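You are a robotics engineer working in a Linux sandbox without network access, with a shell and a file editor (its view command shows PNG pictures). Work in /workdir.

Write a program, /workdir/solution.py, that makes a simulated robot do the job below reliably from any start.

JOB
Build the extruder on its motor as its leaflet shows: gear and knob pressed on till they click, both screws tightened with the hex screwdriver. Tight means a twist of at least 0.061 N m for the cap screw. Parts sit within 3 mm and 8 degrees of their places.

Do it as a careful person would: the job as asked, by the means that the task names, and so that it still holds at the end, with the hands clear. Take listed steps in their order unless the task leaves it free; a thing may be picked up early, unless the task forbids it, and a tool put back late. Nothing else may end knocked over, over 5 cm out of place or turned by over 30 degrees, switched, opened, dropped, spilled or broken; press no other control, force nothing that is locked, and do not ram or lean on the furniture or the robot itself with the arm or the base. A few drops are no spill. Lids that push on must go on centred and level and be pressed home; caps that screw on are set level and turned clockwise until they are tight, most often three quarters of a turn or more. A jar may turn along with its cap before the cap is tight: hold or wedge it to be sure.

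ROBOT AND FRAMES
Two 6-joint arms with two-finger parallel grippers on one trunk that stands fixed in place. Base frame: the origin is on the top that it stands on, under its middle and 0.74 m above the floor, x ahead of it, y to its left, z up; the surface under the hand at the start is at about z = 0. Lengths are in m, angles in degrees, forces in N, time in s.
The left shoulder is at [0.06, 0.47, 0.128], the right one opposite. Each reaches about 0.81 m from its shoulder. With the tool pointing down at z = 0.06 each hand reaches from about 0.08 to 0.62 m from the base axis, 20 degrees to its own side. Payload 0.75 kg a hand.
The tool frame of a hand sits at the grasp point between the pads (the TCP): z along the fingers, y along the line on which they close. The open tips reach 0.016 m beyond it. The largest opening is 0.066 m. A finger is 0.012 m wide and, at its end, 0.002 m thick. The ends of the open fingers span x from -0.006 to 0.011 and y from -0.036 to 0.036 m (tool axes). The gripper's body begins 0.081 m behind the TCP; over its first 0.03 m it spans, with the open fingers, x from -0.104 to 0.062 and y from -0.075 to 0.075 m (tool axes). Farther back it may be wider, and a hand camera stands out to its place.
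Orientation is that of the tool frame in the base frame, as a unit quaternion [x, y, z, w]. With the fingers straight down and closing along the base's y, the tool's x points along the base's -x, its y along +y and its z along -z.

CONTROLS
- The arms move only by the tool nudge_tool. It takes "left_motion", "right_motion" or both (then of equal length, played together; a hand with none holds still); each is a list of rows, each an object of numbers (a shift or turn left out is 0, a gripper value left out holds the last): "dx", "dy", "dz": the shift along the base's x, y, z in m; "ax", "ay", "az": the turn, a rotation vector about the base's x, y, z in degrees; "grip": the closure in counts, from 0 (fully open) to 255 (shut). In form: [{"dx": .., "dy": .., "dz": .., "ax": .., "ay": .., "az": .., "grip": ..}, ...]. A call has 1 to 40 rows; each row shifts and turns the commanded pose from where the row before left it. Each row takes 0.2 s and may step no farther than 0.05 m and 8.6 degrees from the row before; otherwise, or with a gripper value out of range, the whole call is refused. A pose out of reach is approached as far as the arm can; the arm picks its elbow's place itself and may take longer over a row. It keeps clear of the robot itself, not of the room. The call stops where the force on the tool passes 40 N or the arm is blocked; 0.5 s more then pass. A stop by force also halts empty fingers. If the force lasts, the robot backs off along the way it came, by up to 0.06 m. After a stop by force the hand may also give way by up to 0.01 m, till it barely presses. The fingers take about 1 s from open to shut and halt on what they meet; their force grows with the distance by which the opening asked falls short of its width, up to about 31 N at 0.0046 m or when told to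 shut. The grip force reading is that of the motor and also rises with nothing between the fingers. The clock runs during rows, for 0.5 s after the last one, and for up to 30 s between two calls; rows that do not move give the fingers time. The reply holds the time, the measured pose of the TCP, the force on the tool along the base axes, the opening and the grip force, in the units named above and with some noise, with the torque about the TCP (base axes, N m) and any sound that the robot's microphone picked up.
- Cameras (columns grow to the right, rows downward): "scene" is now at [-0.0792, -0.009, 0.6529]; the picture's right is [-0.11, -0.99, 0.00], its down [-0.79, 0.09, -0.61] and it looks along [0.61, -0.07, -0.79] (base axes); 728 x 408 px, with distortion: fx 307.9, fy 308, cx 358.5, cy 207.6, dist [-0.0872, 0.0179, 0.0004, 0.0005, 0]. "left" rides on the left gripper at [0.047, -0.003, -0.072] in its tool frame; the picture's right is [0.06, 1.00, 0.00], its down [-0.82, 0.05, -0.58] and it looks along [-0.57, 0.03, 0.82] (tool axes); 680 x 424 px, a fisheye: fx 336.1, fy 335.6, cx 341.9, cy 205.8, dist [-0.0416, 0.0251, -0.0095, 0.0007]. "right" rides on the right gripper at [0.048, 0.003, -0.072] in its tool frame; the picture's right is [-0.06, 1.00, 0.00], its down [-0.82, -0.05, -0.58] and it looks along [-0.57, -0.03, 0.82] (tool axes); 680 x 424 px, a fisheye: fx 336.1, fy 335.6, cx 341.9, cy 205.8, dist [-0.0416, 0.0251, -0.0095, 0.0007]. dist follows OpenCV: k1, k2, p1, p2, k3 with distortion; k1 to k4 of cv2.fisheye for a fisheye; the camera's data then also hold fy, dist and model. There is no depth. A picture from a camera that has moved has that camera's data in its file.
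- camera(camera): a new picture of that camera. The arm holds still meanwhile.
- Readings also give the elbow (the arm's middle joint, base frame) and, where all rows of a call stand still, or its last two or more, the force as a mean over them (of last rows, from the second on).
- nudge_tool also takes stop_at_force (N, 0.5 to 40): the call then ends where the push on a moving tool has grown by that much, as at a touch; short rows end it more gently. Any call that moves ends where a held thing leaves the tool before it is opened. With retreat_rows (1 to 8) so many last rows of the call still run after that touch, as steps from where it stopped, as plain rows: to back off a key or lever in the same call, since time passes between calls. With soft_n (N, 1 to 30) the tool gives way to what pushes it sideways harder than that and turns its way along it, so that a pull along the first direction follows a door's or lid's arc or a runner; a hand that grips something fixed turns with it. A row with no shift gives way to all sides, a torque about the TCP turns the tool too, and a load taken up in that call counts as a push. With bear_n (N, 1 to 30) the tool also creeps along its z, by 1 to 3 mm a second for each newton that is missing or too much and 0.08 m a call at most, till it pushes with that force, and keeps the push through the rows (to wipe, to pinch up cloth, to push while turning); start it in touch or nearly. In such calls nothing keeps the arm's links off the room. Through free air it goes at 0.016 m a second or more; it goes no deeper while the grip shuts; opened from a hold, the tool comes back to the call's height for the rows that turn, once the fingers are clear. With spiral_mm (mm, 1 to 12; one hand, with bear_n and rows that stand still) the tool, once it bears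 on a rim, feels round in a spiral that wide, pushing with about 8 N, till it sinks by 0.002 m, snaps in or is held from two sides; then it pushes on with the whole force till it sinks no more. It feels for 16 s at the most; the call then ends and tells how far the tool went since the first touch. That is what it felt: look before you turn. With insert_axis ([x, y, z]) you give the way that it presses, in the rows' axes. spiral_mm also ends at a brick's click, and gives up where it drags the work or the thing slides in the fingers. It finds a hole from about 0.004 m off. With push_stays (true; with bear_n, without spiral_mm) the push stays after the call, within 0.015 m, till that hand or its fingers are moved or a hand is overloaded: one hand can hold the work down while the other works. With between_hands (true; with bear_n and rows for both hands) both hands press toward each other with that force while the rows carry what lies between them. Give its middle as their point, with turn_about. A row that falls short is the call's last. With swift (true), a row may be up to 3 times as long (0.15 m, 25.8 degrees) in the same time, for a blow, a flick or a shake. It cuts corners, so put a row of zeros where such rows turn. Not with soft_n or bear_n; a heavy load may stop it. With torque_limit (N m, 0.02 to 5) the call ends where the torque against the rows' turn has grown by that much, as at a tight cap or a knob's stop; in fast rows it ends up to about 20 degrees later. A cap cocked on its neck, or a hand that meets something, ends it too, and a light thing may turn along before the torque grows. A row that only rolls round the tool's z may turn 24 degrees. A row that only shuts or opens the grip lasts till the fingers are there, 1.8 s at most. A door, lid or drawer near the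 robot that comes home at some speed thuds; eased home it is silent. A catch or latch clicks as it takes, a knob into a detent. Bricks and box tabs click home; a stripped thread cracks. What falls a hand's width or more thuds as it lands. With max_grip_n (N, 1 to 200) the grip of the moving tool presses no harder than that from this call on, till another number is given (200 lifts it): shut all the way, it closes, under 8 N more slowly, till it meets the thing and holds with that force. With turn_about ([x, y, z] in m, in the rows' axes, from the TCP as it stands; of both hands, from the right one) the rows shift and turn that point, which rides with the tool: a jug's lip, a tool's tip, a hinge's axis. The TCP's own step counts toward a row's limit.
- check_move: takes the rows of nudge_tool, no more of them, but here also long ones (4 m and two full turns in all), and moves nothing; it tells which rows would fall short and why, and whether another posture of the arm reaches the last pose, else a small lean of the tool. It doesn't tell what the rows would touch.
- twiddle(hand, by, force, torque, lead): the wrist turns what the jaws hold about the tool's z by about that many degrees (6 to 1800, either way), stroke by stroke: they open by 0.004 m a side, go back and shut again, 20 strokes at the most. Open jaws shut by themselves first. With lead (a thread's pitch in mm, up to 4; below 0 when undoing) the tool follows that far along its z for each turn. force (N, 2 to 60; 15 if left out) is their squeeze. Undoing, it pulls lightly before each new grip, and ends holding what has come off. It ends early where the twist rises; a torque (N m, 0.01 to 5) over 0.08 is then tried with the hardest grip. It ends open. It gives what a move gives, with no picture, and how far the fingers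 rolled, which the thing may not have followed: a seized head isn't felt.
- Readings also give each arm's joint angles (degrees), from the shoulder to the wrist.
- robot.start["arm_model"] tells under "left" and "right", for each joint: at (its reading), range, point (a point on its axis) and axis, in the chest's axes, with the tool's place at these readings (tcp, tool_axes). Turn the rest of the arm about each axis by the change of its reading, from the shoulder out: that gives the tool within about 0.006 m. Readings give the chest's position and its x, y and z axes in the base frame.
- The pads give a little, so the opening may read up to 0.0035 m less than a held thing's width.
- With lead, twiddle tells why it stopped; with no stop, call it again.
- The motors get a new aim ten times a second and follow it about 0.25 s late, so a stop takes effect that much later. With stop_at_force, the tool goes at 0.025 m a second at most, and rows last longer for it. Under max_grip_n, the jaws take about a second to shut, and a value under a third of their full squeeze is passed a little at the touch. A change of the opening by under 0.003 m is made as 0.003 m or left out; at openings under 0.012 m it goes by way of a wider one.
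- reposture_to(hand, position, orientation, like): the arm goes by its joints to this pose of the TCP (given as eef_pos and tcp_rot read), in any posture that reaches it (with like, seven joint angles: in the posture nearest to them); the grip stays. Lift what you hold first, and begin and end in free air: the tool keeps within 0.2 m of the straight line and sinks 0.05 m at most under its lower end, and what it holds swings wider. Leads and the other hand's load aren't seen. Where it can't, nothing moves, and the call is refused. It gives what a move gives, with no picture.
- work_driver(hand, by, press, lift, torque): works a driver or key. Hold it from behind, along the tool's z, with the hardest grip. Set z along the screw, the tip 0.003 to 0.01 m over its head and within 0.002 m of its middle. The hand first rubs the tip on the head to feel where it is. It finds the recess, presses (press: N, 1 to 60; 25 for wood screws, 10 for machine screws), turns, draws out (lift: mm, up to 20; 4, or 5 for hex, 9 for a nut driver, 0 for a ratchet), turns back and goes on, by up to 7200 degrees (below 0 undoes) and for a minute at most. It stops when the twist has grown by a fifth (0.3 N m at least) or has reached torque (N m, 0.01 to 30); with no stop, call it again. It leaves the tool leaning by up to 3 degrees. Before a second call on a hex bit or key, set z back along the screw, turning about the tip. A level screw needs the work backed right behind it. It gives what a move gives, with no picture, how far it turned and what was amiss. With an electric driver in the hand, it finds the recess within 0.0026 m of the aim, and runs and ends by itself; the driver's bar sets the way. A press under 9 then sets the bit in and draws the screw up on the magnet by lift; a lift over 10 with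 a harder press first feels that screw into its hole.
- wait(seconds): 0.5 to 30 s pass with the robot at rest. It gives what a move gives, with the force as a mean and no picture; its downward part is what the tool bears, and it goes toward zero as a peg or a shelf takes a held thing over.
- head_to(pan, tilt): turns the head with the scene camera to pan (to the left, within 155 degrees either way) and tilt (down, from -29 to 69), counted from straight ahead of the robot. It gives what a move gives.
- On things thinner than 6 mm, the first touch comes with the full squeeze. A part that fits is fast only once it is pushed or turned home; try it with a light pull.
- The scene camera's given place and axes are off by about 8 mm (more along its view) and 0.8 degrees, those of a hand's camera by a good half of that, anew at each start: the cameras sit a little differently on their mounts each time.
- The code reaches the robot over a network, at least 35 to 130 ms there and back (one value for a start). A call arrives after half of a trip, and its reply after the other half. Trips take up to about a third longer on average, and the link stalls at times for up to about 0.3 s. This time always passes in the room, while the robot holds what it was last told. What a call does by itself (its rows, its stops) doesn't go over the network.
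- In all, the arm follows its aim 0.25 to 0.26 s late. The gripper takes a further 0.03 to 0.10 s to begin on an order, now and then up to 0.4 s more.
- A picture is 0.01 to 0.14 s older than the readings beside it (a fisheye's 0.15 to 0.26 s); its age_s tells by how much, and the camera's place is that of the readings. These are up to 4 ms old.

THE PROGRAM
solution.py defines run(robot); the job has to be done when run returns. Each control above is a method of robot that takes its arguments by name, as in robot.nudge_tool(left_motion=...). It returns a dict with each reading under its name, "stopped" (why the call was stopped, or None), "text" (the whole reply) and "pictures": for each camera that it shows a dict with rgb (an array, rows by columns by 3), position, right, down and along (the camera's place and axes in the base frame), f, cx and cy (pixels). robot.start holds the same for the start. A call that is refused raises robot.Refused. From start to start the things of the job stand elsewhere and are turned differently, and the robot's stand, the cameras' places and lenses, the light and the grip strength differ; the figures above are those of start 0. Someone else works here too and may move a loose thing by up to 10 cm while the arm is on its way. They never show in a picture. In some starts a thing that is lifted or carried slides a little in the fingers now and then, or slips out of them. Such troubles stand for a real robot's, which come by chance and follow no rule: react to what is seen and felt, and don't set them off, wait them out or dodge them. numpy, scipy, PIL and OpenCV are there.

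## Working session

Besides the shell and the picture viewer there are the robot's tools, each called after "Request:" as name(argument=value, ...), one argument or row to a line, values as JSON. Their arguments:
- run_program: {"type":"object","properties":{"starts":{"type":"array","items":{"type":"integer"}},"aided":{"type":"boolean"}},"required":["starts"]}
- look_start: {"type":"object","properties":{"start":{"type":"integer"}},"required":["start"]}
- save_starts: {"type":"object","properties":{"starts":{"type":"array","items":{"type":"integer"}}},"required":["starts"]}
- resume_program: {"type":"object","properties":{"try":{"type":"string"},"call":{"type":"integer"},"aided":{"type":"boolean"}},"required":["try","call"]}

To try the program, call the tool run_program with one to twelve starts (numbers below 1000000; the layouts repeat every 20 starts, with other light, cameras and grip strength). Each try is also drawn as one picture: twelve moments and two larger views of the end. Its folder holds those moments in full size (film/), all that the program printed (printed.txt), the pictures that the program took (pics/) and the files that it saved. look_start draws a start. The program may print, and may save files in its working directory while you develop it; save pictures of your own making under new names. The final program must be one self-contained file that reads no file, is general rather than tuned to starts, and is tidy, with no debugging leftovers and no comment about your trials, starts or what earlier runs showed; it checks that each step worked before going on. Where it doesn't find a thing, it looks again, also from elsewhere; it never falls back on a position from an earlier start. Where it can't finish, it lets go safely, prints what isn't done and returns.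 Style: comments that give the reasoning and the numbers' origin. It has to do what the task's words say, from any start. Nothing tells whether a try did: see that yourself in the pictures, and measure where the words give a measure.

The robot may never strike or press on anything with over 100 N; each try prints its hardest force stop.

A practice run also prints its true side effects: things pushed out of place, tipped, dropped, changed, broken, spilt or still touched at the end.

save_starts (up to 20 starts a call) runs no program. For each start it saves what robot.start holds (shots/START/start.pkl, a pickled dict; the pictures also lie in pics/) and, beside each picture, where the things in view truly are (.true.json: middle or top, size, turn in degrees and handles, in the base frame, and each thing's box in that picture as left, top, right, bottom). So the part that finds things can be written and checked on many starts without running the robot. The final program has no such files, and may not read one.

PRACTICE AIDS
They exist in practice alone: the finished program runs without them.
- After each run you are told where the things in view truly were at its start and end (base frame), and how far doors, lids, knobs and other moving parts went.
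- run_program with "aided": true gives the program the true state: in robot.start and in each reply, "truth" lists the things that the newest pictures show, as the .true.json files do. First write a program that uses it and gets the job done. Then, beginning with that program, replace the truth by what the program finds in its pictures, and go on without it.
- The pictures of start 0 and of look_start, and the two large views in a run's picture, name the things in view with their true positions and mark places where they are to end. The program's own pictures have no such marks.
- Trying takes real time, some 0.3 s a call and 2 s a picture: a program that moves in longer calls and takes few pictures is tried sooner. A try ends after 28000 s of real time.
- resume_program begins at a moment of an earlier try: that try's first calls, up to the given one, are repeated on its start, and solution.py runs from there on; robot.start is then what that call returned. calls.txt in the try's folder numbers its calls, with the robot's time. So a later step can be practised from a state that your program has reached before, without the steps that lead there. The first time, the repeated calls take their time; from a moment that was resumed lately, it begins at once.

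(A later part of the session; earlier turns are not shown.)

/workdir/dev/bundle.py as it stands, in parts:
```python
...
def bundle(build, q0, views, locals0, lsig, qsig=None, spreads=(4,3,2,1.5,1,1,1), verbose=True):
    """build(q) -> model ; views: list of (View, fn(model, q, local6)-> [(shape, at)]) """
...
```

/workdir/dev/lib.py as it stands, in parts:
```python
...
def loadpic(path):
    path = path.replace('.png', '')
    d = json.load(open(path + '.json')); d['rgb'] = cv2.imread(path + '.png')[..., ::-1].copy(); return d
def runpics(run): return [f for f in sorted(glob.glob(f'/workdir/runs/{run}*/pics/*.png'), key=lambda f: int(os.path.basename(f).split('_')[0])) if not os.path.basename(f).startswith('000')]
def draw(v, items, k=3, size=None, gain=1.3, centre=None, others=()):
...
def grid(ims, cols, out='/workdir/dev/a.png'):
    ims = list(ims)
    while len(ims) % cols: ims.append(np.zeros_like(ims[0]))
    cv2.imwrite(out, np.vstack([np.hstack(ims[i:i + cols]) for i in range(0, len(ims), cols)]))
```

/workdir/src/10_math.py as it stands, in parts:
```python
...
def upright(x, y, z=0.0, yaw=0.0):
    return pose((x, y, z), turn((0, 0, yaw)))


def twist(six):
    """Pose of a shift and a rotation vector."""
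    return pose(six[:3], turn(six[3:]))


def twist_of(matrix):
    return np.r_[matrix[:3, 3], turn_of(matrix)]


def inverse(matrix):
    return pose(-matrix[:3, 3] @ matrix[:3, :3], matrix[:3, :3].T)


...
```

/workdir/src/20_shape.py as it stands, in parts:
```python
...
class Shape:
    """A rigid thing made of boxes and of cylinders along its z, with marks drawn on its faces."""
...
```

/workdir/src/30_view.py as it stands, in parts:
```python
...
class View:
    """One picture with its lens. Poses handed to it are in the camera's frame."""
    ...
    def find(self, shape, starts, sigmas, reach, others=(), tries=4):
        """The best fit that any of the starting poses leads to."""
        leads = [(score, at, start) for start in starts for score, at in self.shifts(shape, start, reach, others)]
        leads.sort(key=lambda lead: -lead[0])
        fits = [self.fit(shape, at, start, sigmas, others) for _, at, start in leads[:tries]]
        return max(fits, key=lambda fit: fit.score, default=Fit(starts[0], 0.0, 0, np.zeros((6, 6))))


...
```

```bash
cd /workdir/dev; cat > masks.py <<'E'
from lib import *
def dark_fingers(v):
    """mask open fingers by darkness connected to the picture's bottom"""
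    g=cv2.GaussianBlur(v.rgb.max(2),(0,0),1.5)
    m=np.zeros(g.shape,np.uint8)
    for pts in ([(0,0),(185,0),(260,250),(250,310),(0,245)],[(679,0),(460,0),(420,250),(430,305),(679,235)]):
        cv2.fillPoly(m,[np.array([(679-a,423-b) for a,b in pts])],1)
    d=cv2.dilate(((g<75)&(m>0)).astype(np.uint8),np.ones((7,7),np.uint8))
    v.free[d>0]=0; return v
E
cat > mot.py <<'E'
from bundle import *
from masks import *
a=runpics('004'); b=runpics('005')
def build(q):
    h=q['h']
    return Shape(boxes=[(-q['bx'],q['bx'],-q['by'],q['by'],0,q['zb']),(-q['c'],q['c'],-q['cy'],q['cy'],q['zb'],q['zc']),(-q['t'],q['t'],-q['t'],q['t'],q['zu'],q['zt'])],
      posts=[(0,0,q['rS'],q['zt'],q['zS']),(h,-h,q['rP'],q['zt'],q['zP']),(0,0,27,q['zc']+3,q['zu']-1)][:2],
      rings=[(-h,s*h,q['rh'],q['zt']) for s in (1,-1)]+[(i*q['sx'],j*q['sy'],q['rs'],q['zb']+0.4) for i in (1,-1) for j in (1,-1)],spacing=1.2)
k=23.8/24.4
q0=dict(h=23.8,bx=42.87*k,by=56.5*k,zb=4,c=34.67*k,cy=34.67*k,zc=29.3,t=29.6*k,zu=53.4,zt=60.1,rS=3.5,zS=98.8,rP=2.8,zP=89.5,rh=2.2,sx=31.3*k,sy=46.7*k,rs=3.4)
m=build(q0); CORE=Shape(boxes=[(-28,28,-28,28,29,53)])
CORE.points=CORE.points[:0];CORE.along=CORE.along[:0];CORE.one=CORE.one[:0];CORE.other=CORE.other[:0]
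files=[(f,(285,-80)) for f in a[16:22]+[b[13]]]
for r,M in (('006_start2',(335,-30)),('006_start4',(285,-30)),('006_start6',(285,20)),('006_start1',(335,-80))):
    p=runpics(r); files+=[(p[i],M) for i in (1,2,3,4,6,9,16,17,18,19,21)]
views=[];ims=[];keep=[]
for f,M in files:
    v=dark_fingers(View(loadpic(f))); T=inverse(v.told)@upright(*M)
    starts=[T@upright(0,0,z,y) for z in (-10,0,10) for y in (-3,0,3)]
    ft=v.find(m,starts,(15,15,15,3,3,3),50)
    print(f[14:],round(ft.score,2),ft.count,twist_of(inverse(T)@ft.at))
    if ft.score>0.45: views.append((v,(lambda at:lambda m,q,l:(lambda T:[(m,T),(CORE,T.copy())])(at@twist(l)))(ft.at))); keep.append(f)
q,L=bundle(build,q0,views,[np.zeros(6)]*len(views),(5,5,5,2,2,2),dict(h=0.001),spreads=(2,1.5,1,1,1))
grid([draw(v,fn(build(q),q,l),2,250) for (v,fn),l in list(zip(views,L))[::5][:9]],3)
E
time python3 mot.py
```

```text
004_start0/pics/082_right.png 0.61 808 [ 6.04  7.33 -0.96  0.75 -1.58  0.87]
004_start0/pics/087_right.png 0.57 714 [ 6.03  5.28 -2.41 -0.38 -1.34  0.87]
004_start0/pics/092_right.png 0.6 601 [ 8.19  3.97 -1.5  -0.63 -2.2   0.85]
004_start0/pics/096_right.png 0.64 660 [ 9.8   5.47 -1.26  0.88 -1.63  0.73]
004_start0/pics/101_right.png 0.72 665 [ 5.98  5.83 -3.51  0.67 -1.4   0.83]
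004_start0/pics/107_right.png 0.71 749 [ 3.21  8.01  1.82  1.17 -2.07  1.04]
005_start0/pics/084_right.png 0.68 719 [-4.49 11.42 -3.16  0.42 -0.55  2.43]
006_start2/pics/007_right.png 0.6 802 [13.75  5.69 -4.53  0.4  -2.65 -2.94]
006_start2/pics/009_right.png 0.62 814 [15.53  4.4  -0.65  2.24 -1.26 -4.69]
006_start2/pics/012_right.png 0.63 935 [10.74  7.29  6.39  2.12 -2.18 -4.01]
006_start2/pics/014_right.png 0.66 1006 [ 4.7   7.64  3.89  2.38 -2.05 -4.15]
006_start2/pics/019_right.png 0.49 675 [18.32 10.25 -5.96  0.15  1.19 -1.89]
006_start2/pics/026_right.png 0.57 753 [ 9.44  4.23 -3.9  -0.6  -1.58 -2.71]
006_start2/pics/135_left.png 0.59 798 [ 1.23 -2.81  3.32 -0.46  3.13  0.5 ]
006_start2/pics/137_left.png 0.61 841 [ 1.67 -6.29  7.58 -2.    3.    1.27]
006_start2/pics/139_left.png 0.63 895 [ 9.7   2.53  1.73 -1.31  2.41  2.22]
006_start2/pics/141_left.png 0.68 989 [ 6.05  7.33 -0.19 -1.54  1.91  1.99]
006_start2/pics/146_left.png 0.73 649 [-2.15 -3.7   4.39  0.05  2.66  0.56]
006_start4/pics/007_right.png 0.63 788 [13.15 -0.09  1.04 -1.48 -1.35 -0.83]
006_start4/pics/009_right.png 0.63 844 [ 9.94 -1.17 -1.78 -0.91 -1.05 -0.22]
006_start4/pics/012_right.png 0.68 940 [12.01  2.04  7.23  0.08 -1.93 -0.06]
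006_start4/pics/014_right.png 0.67 907 [11.17  3.33 11.61  0.93 -2.47 -0.62]
006_start4/pics/019_right.png 0.74 734 [13.29  0.35 -0.12 -1.48 -1.92 -0.98]
006_start4/pics/026_right.png 0.64 828 [13.5  -3.18  0.43 -1.91 -0.62 -0.99]
006_start4/pics/135_left.png 0.34 736 [18.02 12.7  -8.68  2.46  0.75  0.46]
006_start4/pics/137_left.png 0.69 856 [ 8.18 13.02 -4.41  0.92 -0.07  0.29]
006_start4/pics/140_left.png 0.69 827 [ 8.73 11.    1.26  1.46 -1.62  0.72]
006_start4/pics/142_left.png 0.72 984 [ 4.96  5.41  7.54  0.69 -1.49  1.5 ]
006_start4/pics/147_left.png 0.77 696 [18.58  7.87  2.37  1.68 -1.08  0.67]
006_start6/pics/007_right.png 0.54 741 [ 10.77 -13.35  -9.82  -2.98   0.92   1.36]
006_start6/pics/009_right.png 0.62 837 [  5.05 -10.01 -11.93  -0.86   0.78   0.99]
006_start6/pics/012_right.png 0.58 879 [ 19.72 -15.94 -12.19  -3.03  -1.04   0.24]
006_start6/pics/014_right.png 0.37 993 [ 11.77 -15.55   1.84  -1.93  -0.92   0.6 ]
006_start6/pics/019_right.png 0.73 746 [  8.85 -12.18  -9.77  -2.71   0.72   1.3 ]
006_start6/pics/026_right.png 0.42 827 [ 10.9  -15.57  -8.72  -0.84   0.54   1.37]
006_start6/pics/135_left.png 0.6 799 [11.58  6.93  5.42  1.83  0.64 -2.19]
006_start6/pics/137_left.png 0.64 860 [ 8.85  9.18  3.95 -0.68  0.   -1.49]
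006_start6/pics/140_left.png 0.66 811 [12.1  10.85  3.92  2.02 -1.56 -1.45]
006_start6/pics/142_left.png 0.64 989 [ 7.96  9.22  7.85  2.47 -1.13 -0.2 ]
006_start6/pics/147_left.png 0.75 663 [10.82  2.98  4.3   1.83  0.14 -2.76]
006_start1/pics/007_right.png 0.53 720 [  2.54 -10.45  -9.35  -2.63   1.4    3.33]
006_start1/pics/009_right.png 0.61 837 [-4.84 -5.52 -9.42  0.32  0.85  2.68]
006_start1/pics/012_right.png 0.62 939 [  9.34  -6.41 -13.38  -3.32  -1.1    2.15]
006_start1/pics/014_right.png 0.63 986 [18.54 -9.1  -5.17 -3.48 -1.01  1.67]
006_start1/pics/019_right.png 0.71 753 [  2.8  -11.84 -10.75  -2.44   0.86   4.05]
006_start1/pics/026_right.png 0.62 824 [ 4.61 -9.14 -9.82 -2.47  1.15  3.75]
006_start1/pics/135_left.png 0.61 736 [ 5.35  3.25 -3.73  0.62  0.77 -0.49]
006_start1/pics/137_left.png 0.62 836 [ 4.94  0.19 -0.67 -0.66  0.44  0.26]
006_start1/pics/139_left.png 0.64 886 [ 6.54  2.23  0.45 -0.06 -0.39  1.01]
006_start1/pics/141_left.png 0.61 985 [ 2.17  2.96  0.74 -0.48 -0.13  1.47]
006_start1/pics/146_left.png 0.72 534 [10.97  0.06 -0.93  0.06 -0.09 -0.22]
h=23.80(0.00) bx=42.32(0.03) by=55.46(0.04) zb=3.38(0.07) c=34.17(0.03) cy=34.00(0.03) zc=28.47(0.05) t=28.90(0.02) zu=52.95(0.06) zt=59.68(0.06) rS=3.92(0.01) zS=98.11(0.09) rP=2.91(0.02) zP=88.27(0.10) rh=2.17(0.02) sx=30.85(0.05) sy=45.72(0.05) rs=3.43(0.02)
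[(0.28, 0.65), (0.31, 0.62), (0.31, 0.65), (0.27, 0.73), (0.28, 0.73), (0.24, 0.77), (0.27, 0.72), (0.25, 0.63), (0.28, 0.65), (0.25, 0.67), (0.24, 0.7), (0.33, 0.49), (0.32, 0.6), (0.27, 0.63), (0.25, 0.67), (0.23, 0.67), (0.22, 0.73), (0.25, 0.74), (0.27, 0.67), (0.26, 0.69), (0.22, 0.71), (0.25, 0.69), (0.23, 0.79), (0.3, 0.65), (0.24, 0.77), (0.2, 0.73), (0.24, 0.75), (0.22, 0.8), (0.26, 0.56), (0.26, 0.67), (0.26, 0.62), (0.24, 0.74), (0.27, 0.62), (0.26, 0.7), (0.25, 0.7), (0.25, 0.68), (0.21, 0.79), (0.27, 0.58), (0.25, 0.67), (0.23, 0.66), (0.23, 0.65), (0.24, 0.74), (0.26, 0.63), (0.25, 0.61), (0.26, 0.68), (0.24, 0.68), (0.24, 0.64), (0.23, 0.75)]
real	1m3.239s
user	1m32.493s
sys	0m0.826s
```

View /workdir/dev/a.png

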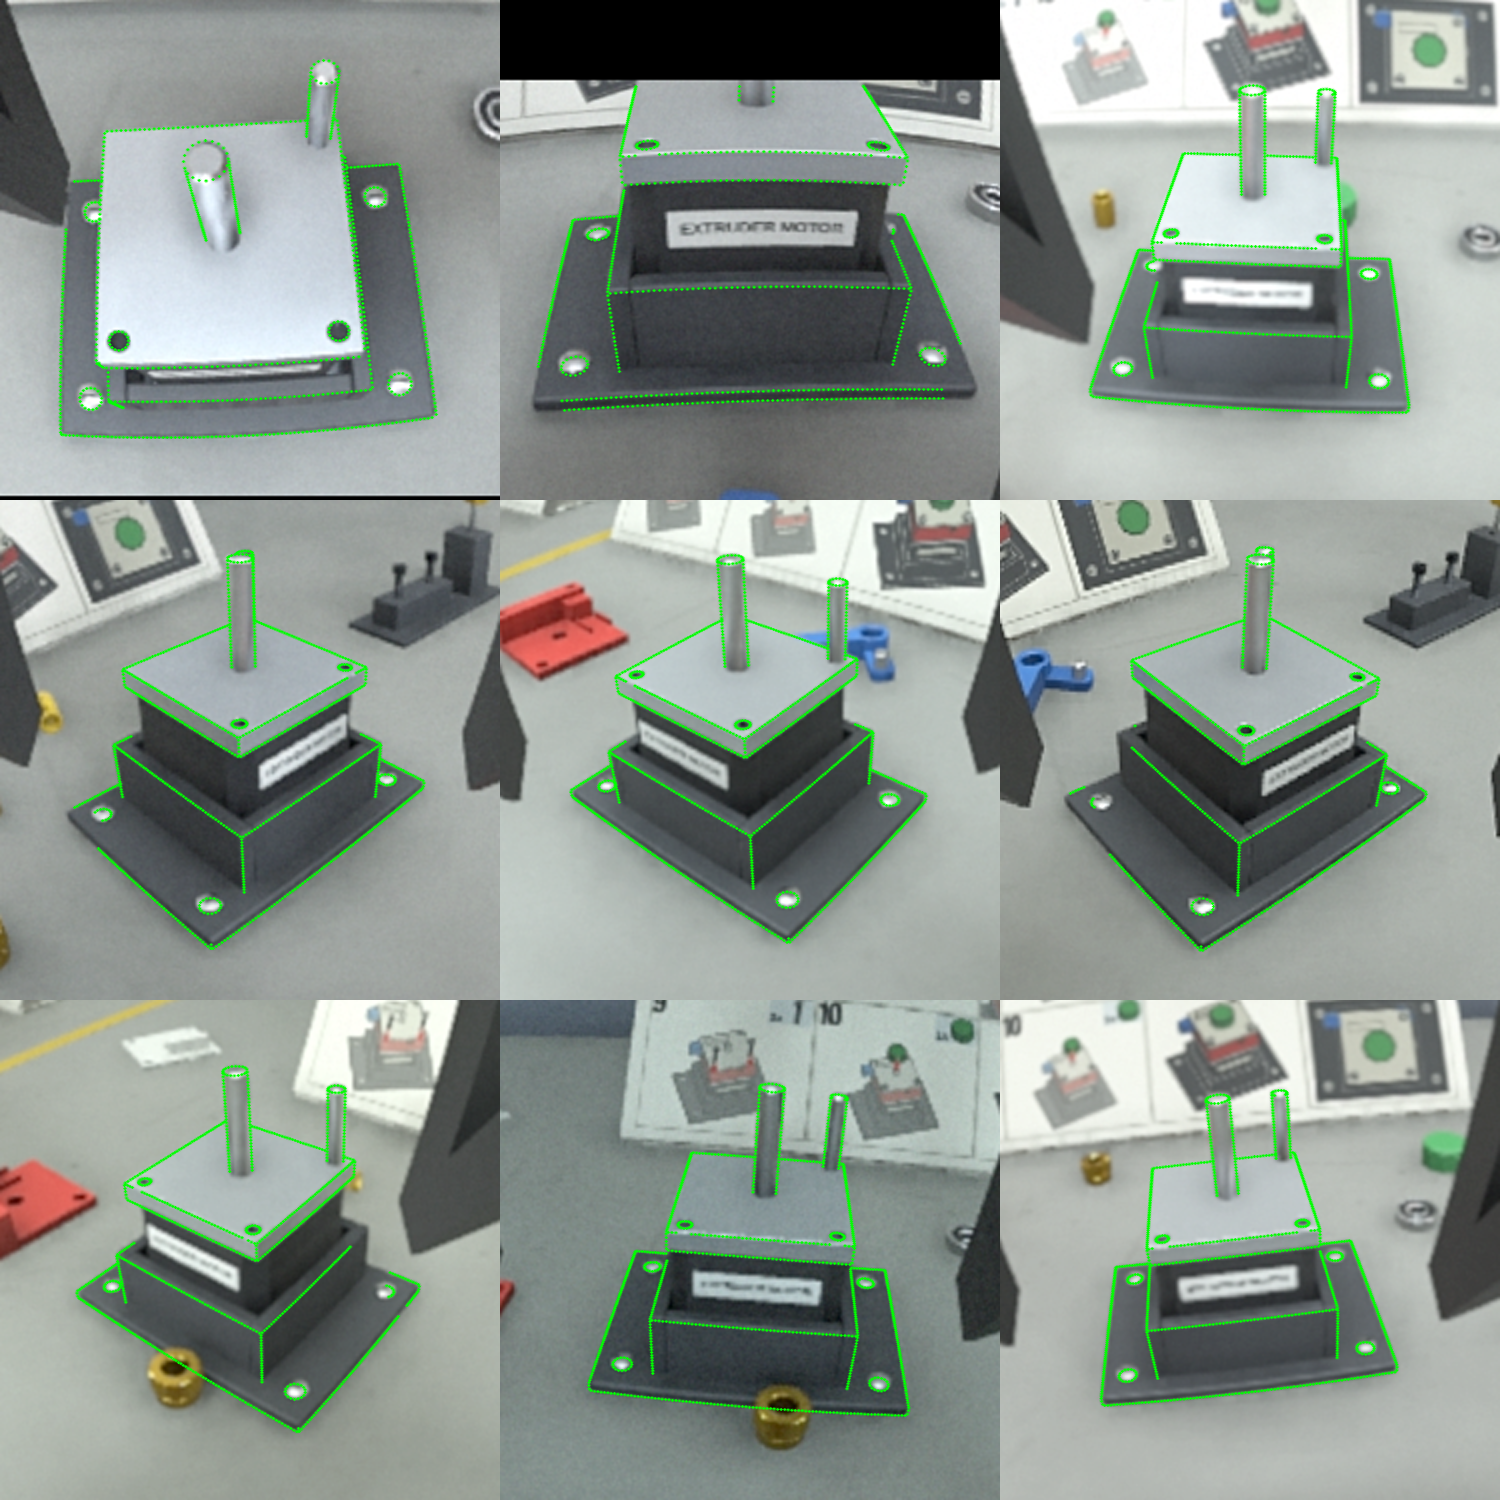

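```bash
cd /workdir; ls -la . src dev runs; cat src/10_math.py src/20_shape.py src/30_view.py
```

```text
.:
total 40
drwxr-xr-x  8 agent agent 4096 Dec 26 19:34 .
drwxr-xr-x 22 root  root  4096 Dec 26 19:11 ..
drwxr-xr-x  2 agent agent 4096 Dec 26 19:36 dev
drwxr-xr-x  2 agent agent 4096 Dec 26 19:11 pics
drwxr-xr-x 10 agent agent 4096 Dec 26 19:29 runs
drwxr-xr-x 22 agent agent 4096 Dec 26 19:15 shots
-rw-r--r--  1 agent agent 5332 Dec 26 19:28 solution.py
drwxr-xr-x  2 agent agent 4096 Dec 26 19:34 src
drwxr-xr-x  3 agent agent 4096 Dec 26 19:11 start0

dev:
total 17096
drwxr-xr-x 2 agent agent    4096 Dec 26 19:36 .
drwxr-xr-x 8 agent agent    4096 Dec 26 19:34 ..
-rw-r--r-- 1 agent agent 2677330 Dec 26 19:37 a.png
-rw-r--r-- 1 agent agent     759 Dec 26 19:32 an1.py
-rw-r--r-- 1 agent agent 3285082 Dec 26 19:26 b.png
-rw-r--r-- 1 agent agent    2588 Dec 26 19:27 ba0.py
-rw-r--r-- 1 agent agent    2642 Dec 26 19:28 ba1.py
-rw-r--r-- 1 agent agent    3419 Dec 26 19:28 base.py
-rw-r--r-- 1 agent agent    2255 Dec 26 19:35 bundle.py
-rw-r--r-- 1 agent agent 2495983 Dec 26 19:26 c.png
-rw-r--r-- 1 agent agent    1999 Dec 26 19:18 cam.py
-rw-r--r-- 1 agent agent    2178 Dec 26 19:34 fing.py
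-rw-r--r-- 1 agent agent    1078 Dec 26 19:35 fing2.py
-rw-r--r-- 1 agent agent    1029 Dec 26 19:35 fing3.py
-rw-r--r-- 1 agent agent    1107 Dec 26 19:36 fing4.py
-rw-r--r-- 1 agent agent     660 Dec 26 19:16 lay.py
-rw-r--r-- 1 agent agent    1874 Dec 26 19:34 lib.py
-rw-r--r-- 1 agent agent 2663121 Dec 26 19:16 m0.png
-rw-r--r-- 1 agent agent 2569823 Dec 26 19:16 m12.png
-rw-r--r-- 1 agent agent  917017 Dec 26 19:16 m18.png
-rw-r--r-- 1 agent agent 2803531 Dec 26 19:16 m6.png
-rw-r--r-- 1 agent agent     474 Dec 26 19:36 masks.py
-rw-r--r-- 1 agent agent     789 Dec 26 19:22 mont.py
-rw-r--r-- 1 agent agent    1709 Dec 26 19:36 mot.py
-rw-r--r-- 1 agent agent     245 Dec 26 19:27 pick.py
-rw-r--r-- 1 agent agent     563 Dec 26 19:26 zoom.py

runs:
total 40
drwxr-xr-x 10 agent agent 4096 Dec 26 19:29 .
drwxr-xr-x  8 agent agent 4096 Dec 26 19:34 ..
drwxr-xr-x  3 agent agent 4096 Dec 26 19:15 002_start1
drwxr-xr-x  4 agent agent 4096 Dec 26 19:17 003_start0
drwxr-xr-x  4 agent agent 4096 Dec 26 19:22 004_start0
drwxr-xr-x  4 agent agent 4096 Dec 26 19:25 005_start0
drwxr-xr-x  4 agent agent 4096 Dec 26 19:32 006_start1
drwxr-xr-x  4 agent agent 4096 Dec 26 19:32 006_start2
drwxr-xr-x  4 agent agent 4096 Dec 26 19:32 006_start4
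drwxr-xr-x  4 agent agent 4096 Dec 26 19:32 006_start6

src:
total 32
drwxr-xr-x 2 agent agent 4096 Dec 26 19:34 .
drwxr-xr-x 8 agent agent 4096 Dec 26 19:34 ..
-rw-r--r-- 1 agent agent 1510 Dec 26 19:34 10_math.py
-rw-r--r-- 1 agent agent 5443 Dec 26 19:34 20_shape.py
-rw-r--r-- 1 agent agent 9732 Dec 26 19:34 30_view.py
import cv2
import numpy as np
from scipy.spatial.transform import Rotation

# Lengths are in mm and angles in degrees throughout; only the calls to the robot use metres.
# A pose is a 4 x 4 matrix that takes points from a thing's own frame into its parent's.


def turn(vector):
    """Rotation matrix of a rotation vector in degrees."""
    return cv2.Rodrigues(np.radians(np.asarray(vector, float)))[0]


def turn_of(matrix):
    return Rotation.from_matrix(matrix[:3, :3]).as_rotvec(degrees=True)


def pose(place=(0, 0, 0), rotation=np.eye(3)):
    result = np.eye(4)
    result[:3, :3], result[:3, 3] = rotation, place
    return result


def upright(x, y, z=0.0, yaw=0.0):
    return pose((x, y, z), turn((0, 0, yaw)))


def twist(six):
    """Pose of a shift and a rotation vector."""
    return pose(six[:3], turn(six[3:]))


def twist_of(matrix):
    return np.r_[matrix[:3, 3], turn_of(matrix)]


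def inverse(matrix):
    return pose(-matrix[:3, 3] @ matrix[:3, :3], matrix[:3, :3].T)


def moved(matrix, points):
    return np.asarray(points, float) @ matrix[:3, :3].T + matrix[:3, 3]


def yaw_of(matrix):
    return np.degrees(np.arctan2(matrix[1, 0], matrix[0, 0]))


def tilt_of(matrix):
    return np.degrees(np.arccos(np.clip(matrix[2, 2], -1, 1)))


def wrapped(angle, period=360.0):
    return (angle + period / 2) % period - period / 2


def length(vectors):
    return np.linalg.norm(vectors, axis=-1)


def unit(vectors):
    return vectors / np.maximum(length(vectors), 1e-9)[..., None]


# ---------------------------------------------------------------------------------------------
# Shapes: what the things look like, as edges to find and as solids that hide them
# ---------------------------------------------------------------------------------------------

class Shape:
    """A rigid thing made of boxes and of cylinders along its z, with marks drawn on its faces."""

    def __init__(self, boxes=(), posts=(), rings=(), lines=(), spacing=1.5):
        self.boxes = [np.reshape(np.array(b, float), (3, 2)).T for b in boxes]   # x0 x1 y0 y1 z0 z1
        self.posts = [np.array(p, float) for p in posts]                         # x y radius z0 z1
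        self.spacing = spacing
        parts = [self._box_edge(b, axis, i, j) for b in self.boxes
                 for axis in range(3) for i in (0, 1) for j in (0, 1)]
        for x, y, radius, low, high in self.posts:
            parts += [self._circle(x, y, radius, low, -1), self._circle(x, y, radius, high, 1)]
        points, along, one, other = (np.concatenate(c) for c in zip(*parts)) if parts else np.zeros((4, 0, 3))
        # Where two solids are flush or run into each other there is no edge to see.
        real = ~np.any([self.holds(points + 0.15 * (a * one + b * other))
                        for a, b in ((1, 1), (1, -1), (-1, 1))], axis=0)
        parts = [(points[real], along[real], one[real], other[real])]
        parts += [self._circle(x, y, radius, z, 0) for x, y, radius, z in rings]
        parts += [self._line(a, b, np.zeros(3), np.zeros(3)) for a, b in lines]
        self.points, self.along, self.one, self.other = (np.concatenate(c) for c in zip(*parts))

    def _line(self, start, end, one, other):
        start, end = np.array(start, float), np.array(end, float)
        count = max(1, int(length(end - start) / self.spacing))
        points = start + (np.arange(count)[:, None] + 0.5) / count * (end - start)
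        return (points, *(np.tile(v, (count, 1)) for v in (unit(end - start), one, other)))

    def _box_edge(self, box, axis, i, j):
        a, b = (axis + 1) % 3, (axis + 2) % 3
        ends = box.copy()
        ends[:, a], ends[:, b] = box[i, a], box[j, b]
        return self._line(*ends, np.eye(3)[a] * (2 * i - 1), np.eye(3)[b] * (2 * j - 1))

    def _circle(self, x, y, radius, z, face):
        count = max(16, int(2 * np.pi * radius / self.spacing))
        angle = np.arange(count) * 2 * np.pi / count
        out = np.c_[np.cos(angle), np.sin(angle), np.zeros(count)]
        return ([x, y, z] + radius * out, np.cross([0, 0, 1], out),
                out * abs(face), np.tile([0.0, 0.0, face], (count, 1)))

    def holds(self, points, margin=0.0):
        """Which of the points lie in a solid that is grown by the margin."""
        inside = np.zeros(len(points), bool)
        for low, high in self.boxes:
            inside |= np.all((points > low - margin) & (points < high + margin), axis=1)
        for x, y, radius, low, high in self.posts:
            inside |= ((length(points[:, :2] - (x, y)) < radius + margin)
                       & (points[:, 2] > low - margin) & (points[:, 2] < high + margin))
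        return inside

    def hides(self, points, eye, margin=-0.05):
        """Which of the points have one of the solids between them and the eye."""
        way = eye - points
        way[np.abs(way) < 1e-9] = 1e-9
        hidden = np.zeros(len(points), bool)
        for low, high in self.boxes:
            a, b = (low - margin - points) / way, (high + margin - points) / way
            hidden |= np.maximum(np.minimum(a, b).max(1), 0) < np.minimum(np.maximum(a, b).min(1), 1)
        for x, y, radius, low, high in self.posts:
            off, square = points[:, :2] - (x, y), np.sum(way[:, :2] ** 2, 1)
            nearest = -np.sum(off * way[:, :2], 1) / square
            half = np.sqrt(np.maximum(nearest ** 2 - (np.sum(off ** 2, 1) - (radius + margin) ** 2) / square, 0))
            a, b = (low - margin - points[:, 2]) / way[:, 2], (high + margin - points[:, 2]) / way[:, 2]
            hidden |= (np.maximum(np.maximum(np.minimum(a, b), nearest - half), 0)
                       < np.minimum(np.minimum(np.maximum(a, b), nearest + half), 1))
        return hidden

    def edges(self, eye):
        """Edge points, their directions, whether each is seen from the eye, and whether it is a fold
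        between two faces in view, which has less contrast than an outline."""
        way = unit(eye - self.points)
        one, other = np.sum(way * self.one, 1), np.sum(way * self.other, 1)
        points, along = [self.points], [self.along]
        faces, fold = [np.maximum(one, other) >= 0], [(one > 0) & (other > 0)]
        for x, y, radius, low, high in self.posts:
            off = eye[:2] - (x, y)
            for side in (1, -1):
                angle = np.arctan2(off[1], off[0]) + side * np.arccos(min(1.0, radius / max(length(off), 1e-6)))
                at = (x + radius * np.cos(angle), y + radius * np.sin(angle))
                line = self._line((*at, low), (*at, high), np.zeros(3), np.zeros(3))
                points.append(line[0])
                along.append(line[1])
                faces.append(np.full(len(line[0]), length(off) > 1.5 * radius))
                fold.append(np.zeros(len(line[0]), bool))
        points, along, faces, fold = map(np.concatenate, (points, along, faces, fold))
        return points, along, faces & ~self.hides(points, eye), fold


# ---------------------------------------------------------------------------------------------
# Pictures: projecting shapes into them and fitting a shape's pose to the edges seen
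# ---------------------------------------------------------------------------------------------

class View:
    """One picture with its lens. Poses handed to it are in the camera's frame."""

    def __init__(self, picture):
        self.rgb = np.ascontiguousarray(picture['rgb'])
        self.size = np.array(self.rgb.shape[1::-1])
        self.focal = np.array([picture['f'], picture['fy']], float)
        self.centre = np.array([picture['cx'], picture['cy']], float)
        self.dist = np.array(picture['dist'], float)
        self.fisheye = picture['model'] == 'fisheye'
        u, _, v = np.linalg.svd(np.array([picture['right'], picture['down'], picture['along']], float).T)
        self.told = pose(1000 * np.array(picture['position'], float), u @ v)
        self.smooth = cv2.GaussianBlur(self.rgb.astype(np.float32), (0, 0), 0.7)
        self.free = np.ones(self.rgb.shape[:2], np.uint8)
        if self.fisheye:
            # The lens's picture ends in a black circle about 1.03 focal lengths from its middle.
            self.free[:] = 0
            cv2.circle(self.free, tuple(int(c) for c in self.centre), int(self.focal[0]), 1, -1)
        self.free[:3] = self.free[-3:] = self.free[:, :3] = self.free[:, -3:] = 0
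        self._maps = None

    def project(self, points):
        k = self.dist
        if self.fisheye:
            off = length(points[..., :2])
            angle = np.arctan2(off, points[..., 2])
            s = angle ** 2
            scale = angle * (1 + s * (k[0] + s * (k[1] + s * (k[2] + s * k[3])))) / np.maximum(off, 1e-9)
            flat = points[..., :2] * scale[..., None]
        else:
            flat = points[..., :2] / np.maximum(points[..., 2:], 1.0)
            x, y, s = flat[..., 0], flat[..., 1], np.sum(flat ** 2, -1)
            flat = (flat * (1 + s * (k[0] + s * (k[1] + s * k[4])))[..., None]
                    + np.stack([2 * k[2] * x * y + k[3] * (s + 2 * x * x), k[2] * (s + 2 * y * y) + 2 * k[3] * x * y], -1))
        return flat * self.focal + self.centre

    def rays(self, pixels):
        flat = ((np.reshape(pixels, (-1, 1, 2)) - self.centre) / self.focal).astype(float)
        undo = cv2.fisheye.undistortPoints if self.fisheye else cv2.undistortPoints
        return unit(np.c_[undo(flat, np.eye(3), self.dist)[:, 0], np.ones(len(flat))])

    def shows(self, pixels):
        """Which pixels lie in the picture and clear of the fingers."""
        at = np.clip(np.round(pixels), 0, self.size - 1).astype(int)
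        return self.free[at[..., 1], at[..., 0]] > 0

    def colours(self, pixels):
        pixels = np.float32(pixels)
        return cv2.remap(self.smooth, pixels[..., 0], pixels[..., 1], cv2.INTER_CUBIC, borderMode=cv2.BORDER_REPLICATE)

    def outline(self, shape, at, others=()):
        """The shape's edge points in view: in its own frame, as pixels, and the edges' normals."""
        points, along, seen, fold = shape.edges(inverse(at)[:3, 3])
        for other, other_at in others:
            into = inverse(other_at)
            seen &= ~other.hides(moved(into @ at, points), into[:3, 3], 0.7)
        pixels = self.project(moved(at, points))
        step = self.project(moved(at, points + 0.1 * along)) - pixels
        # An edge that points almost at the camera has no direction in the picture.
        seen &= self.shows(pixels) & (length(step) * length(moved(at, points)) > 0.025 * self.focal[0])
        points, pixels, fold = points[seen], pixels[seen], fold[seen]
        normals = unit(step[seen]) @ [[0, 1], [-1, 0]]
        # A fold within a few pixels of a parallel outline cannot be told from it.
        gaps = pixels[fold, None] - pixels[None, ~fold]
        close = (np.sum(gaps ** 2, -1) < 12) & (np.abs(normals[fold] @ normals[~fold].T) > 0.95)
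        keep = np.ones(len(points), bool)
        keep[fold] = ~close.any(1)
        return points[keep], pixels[keep], normals[keep]

    def nearest_edges(self, pixels, normals, spread):
        """How far along each normal the likeliest edge lies, and a weight for how clear it is."""
        offsets = np.arange(-np.ceil(2.5 * spread) - 1.5, np.ceil(2.5 * spread) + 1.6, 0.5)
        line = pixels[:, None] + offsets[:, None] * normals[:, None]
        sideways = normals[:, None] @ [[0, 1], [-1, 0]]
        colours = (self.colours(line - sideways) + self.colours(line) + self.colours(line + sideways)) / 3
        slope = length(colours[:, 2:] - colours[:, :-2])
        # Steps count in relation to the brightness, so that dark things on dark count too.
        contrast = (slope / (length(colours[:, 1:-1]) + 70))[:, 1:-1]
        left, middle, right = slope[:, :-2], slope[:, 1:-1], slope[:, 2:]
        peak = (middle >= left) & (middle > right) & self.shows(line[:, 2:-2])
        places = offsets[2:-2] + 0.25 * (right - left) / np.maximum(2 * middle - left - right, 1e-6)
        clear = peak * contrast ** 2 / (contrast ** 2 + 0.045 ** 2)
        best = np.arange(len(pixels)), np.argmax(clear * np.exp(-0.5 * (places / spread) ** 2), axis=1)
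        return np.where(clear[best] > 0, places[best], 0.0), clear[best]

    def fit(self, shape, start, expected, sigmas, others=(), spreads=(4, 3, 2, 1.5, 1, 1)):
        """Moves the pose from the start till the shape's edges lie on the picture's. The sigmas (shift
        and turn, in the shape's axes) say how far from the expected pose it may be."""
        at, prior = start, np.diag(1 / np.square(sigmas))
        for spread in spreads:
            points, pixels, normals = self.outline(shape, at, others)
            if len(points) < 8:
                return Fit(at, 0.0, 0, np.zeros((6, 6)))
            found, clear = self.nearest_edges(pixels, normals, spread)
            slopes = np.stack([np.sum((self.project(moved(at @ twist(0.01 * step), points)) - pixels) * normals, 1)
                               for step in np.eye(6)], 1) / 0.01
            away, step = twist_of(inverse(expected) @ at), np.zeros(6)
            for _ in range(3):
                # Neighbouring points err together, so each counts as good to a pixel only.
                weight = clear / (1 + ((found - slopes @ step) / (0.6 * spread)) ** 2) ** 2
                information = slopes.T @ (slopes * weight[:, None])
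                step = np.linalg.solve(information + prior, slopes.T @ (weight * found) - prior @ away)
            at = at @ twist(step)
        support = clear * np.exp(-0.5 * ((found - slopes @ step) / 0.8) ** 2)
        return Fit(at, float(support.mean()), len(points), information)

    def direction_maps(self):
        """For eight directions, how clear an edge across that direction lies at each pixel."""
        if self._maps is None:
            across, down = (cv2.Sobel(self.smooth, cv2.CV_32F, i, 1 - i, scale=0.125) for i in (1, 0))
            xx, xy, yy = (np.einsum('ijk,ijk->ij', a, b) for a, b in ((across, across), (across, down), (down, down)))
            energy = xx + yy + 1e-6
            contrast = energy / (np.sqrt(np.einsum('ijk,ijk->ij', self.smooth, self.smooth)) + 70) ** 2
            clear = contrast / (contrast + 0.045 ** 2) * self.free
            self._maps = []
            for angle in np.arange(8) * np.pi / 8:
                c, s = float(np.cos(angle)), float(np.sin(angle))
                share = (c * c * xx + 2 * c * s * xy + s * s * yy) / energy
                self._maps.append(cv2.GaussianBlur(np.float32(clear * share ** 4), (0, 0), 1.0))
        return self._maps

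    def shifts(self, shape, at, reach, others=(), count=2):
        """Slides the shape's outline over the picture, up to reach pixels, and gives the best poses."""
        _, pixels, normals = self.outline(shape, at, others)
        if len(pixels) < 8:
            return []
        maps, total = self.direction_maps(), np.zeros((2 * reach + 1,) * 2, np.float32)
        kinds = np.round(np.arctan2(normals[:, 1], normals[:, 0]) * 8 / np.pi).astype(int) % 8
        every = max(1, len(pixels) // 150)
        for (u, v), kind in zip(np.round(pixels[::every]).astype(int), kinds[::every]):
            patch = maps[kind][max(v - reach, 0):v + reach + 1, max(u - reach, 0):u + reach + 1]
            top, left = max(reach - v, 0), max(reach - u, 0)
            total[top:top + patch.shape[0], left:left + patch.shape[1]] += patch
        middle, results = pixels.mean(0), []
        for _ in range(count):
            _, score, _, (u, v) = cv2.minMaxLoc(total)
            cv2.circle(total, (u, v), 5, 0, -1)
            before, after = self.rays([middle, middle + (u - reach, v - reach)])
            swing = pose(rotation=turn(np.degrees(np.cross(before, after))))
            results.append((score / len(pixels[::every]), pose((swing @ at)[:3, 3], at[:3, :3])))
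        return results

    def find(self, shape, starts, sigmas, reach, others=(), tries=4):
        """The best fit that any of the starting poses leads to."""
        leads = [(score, at, start) for start in starts for score, at in self.shifts(shape, start, reach, others)]
        leads.sort(key=lambda lead: -lead[0])
        fits = [self.fit(shape, at, start, sigmas, others) for _, at, start in leads[:tries]]
        return max(fits, key=lambda fit: fit.score, default=Fit(starts[0], 0.0, 0, np.zeros((6, 6))))


class Fit:
    """A fitted pose, the share of its edge points that the picture bears out, their number, and
    the inverse covariance that the picture alone gives."""

    def __init__(self, at, score, count, information):
        self.at, self.score, self.count, self.information = at, score, count, information
```

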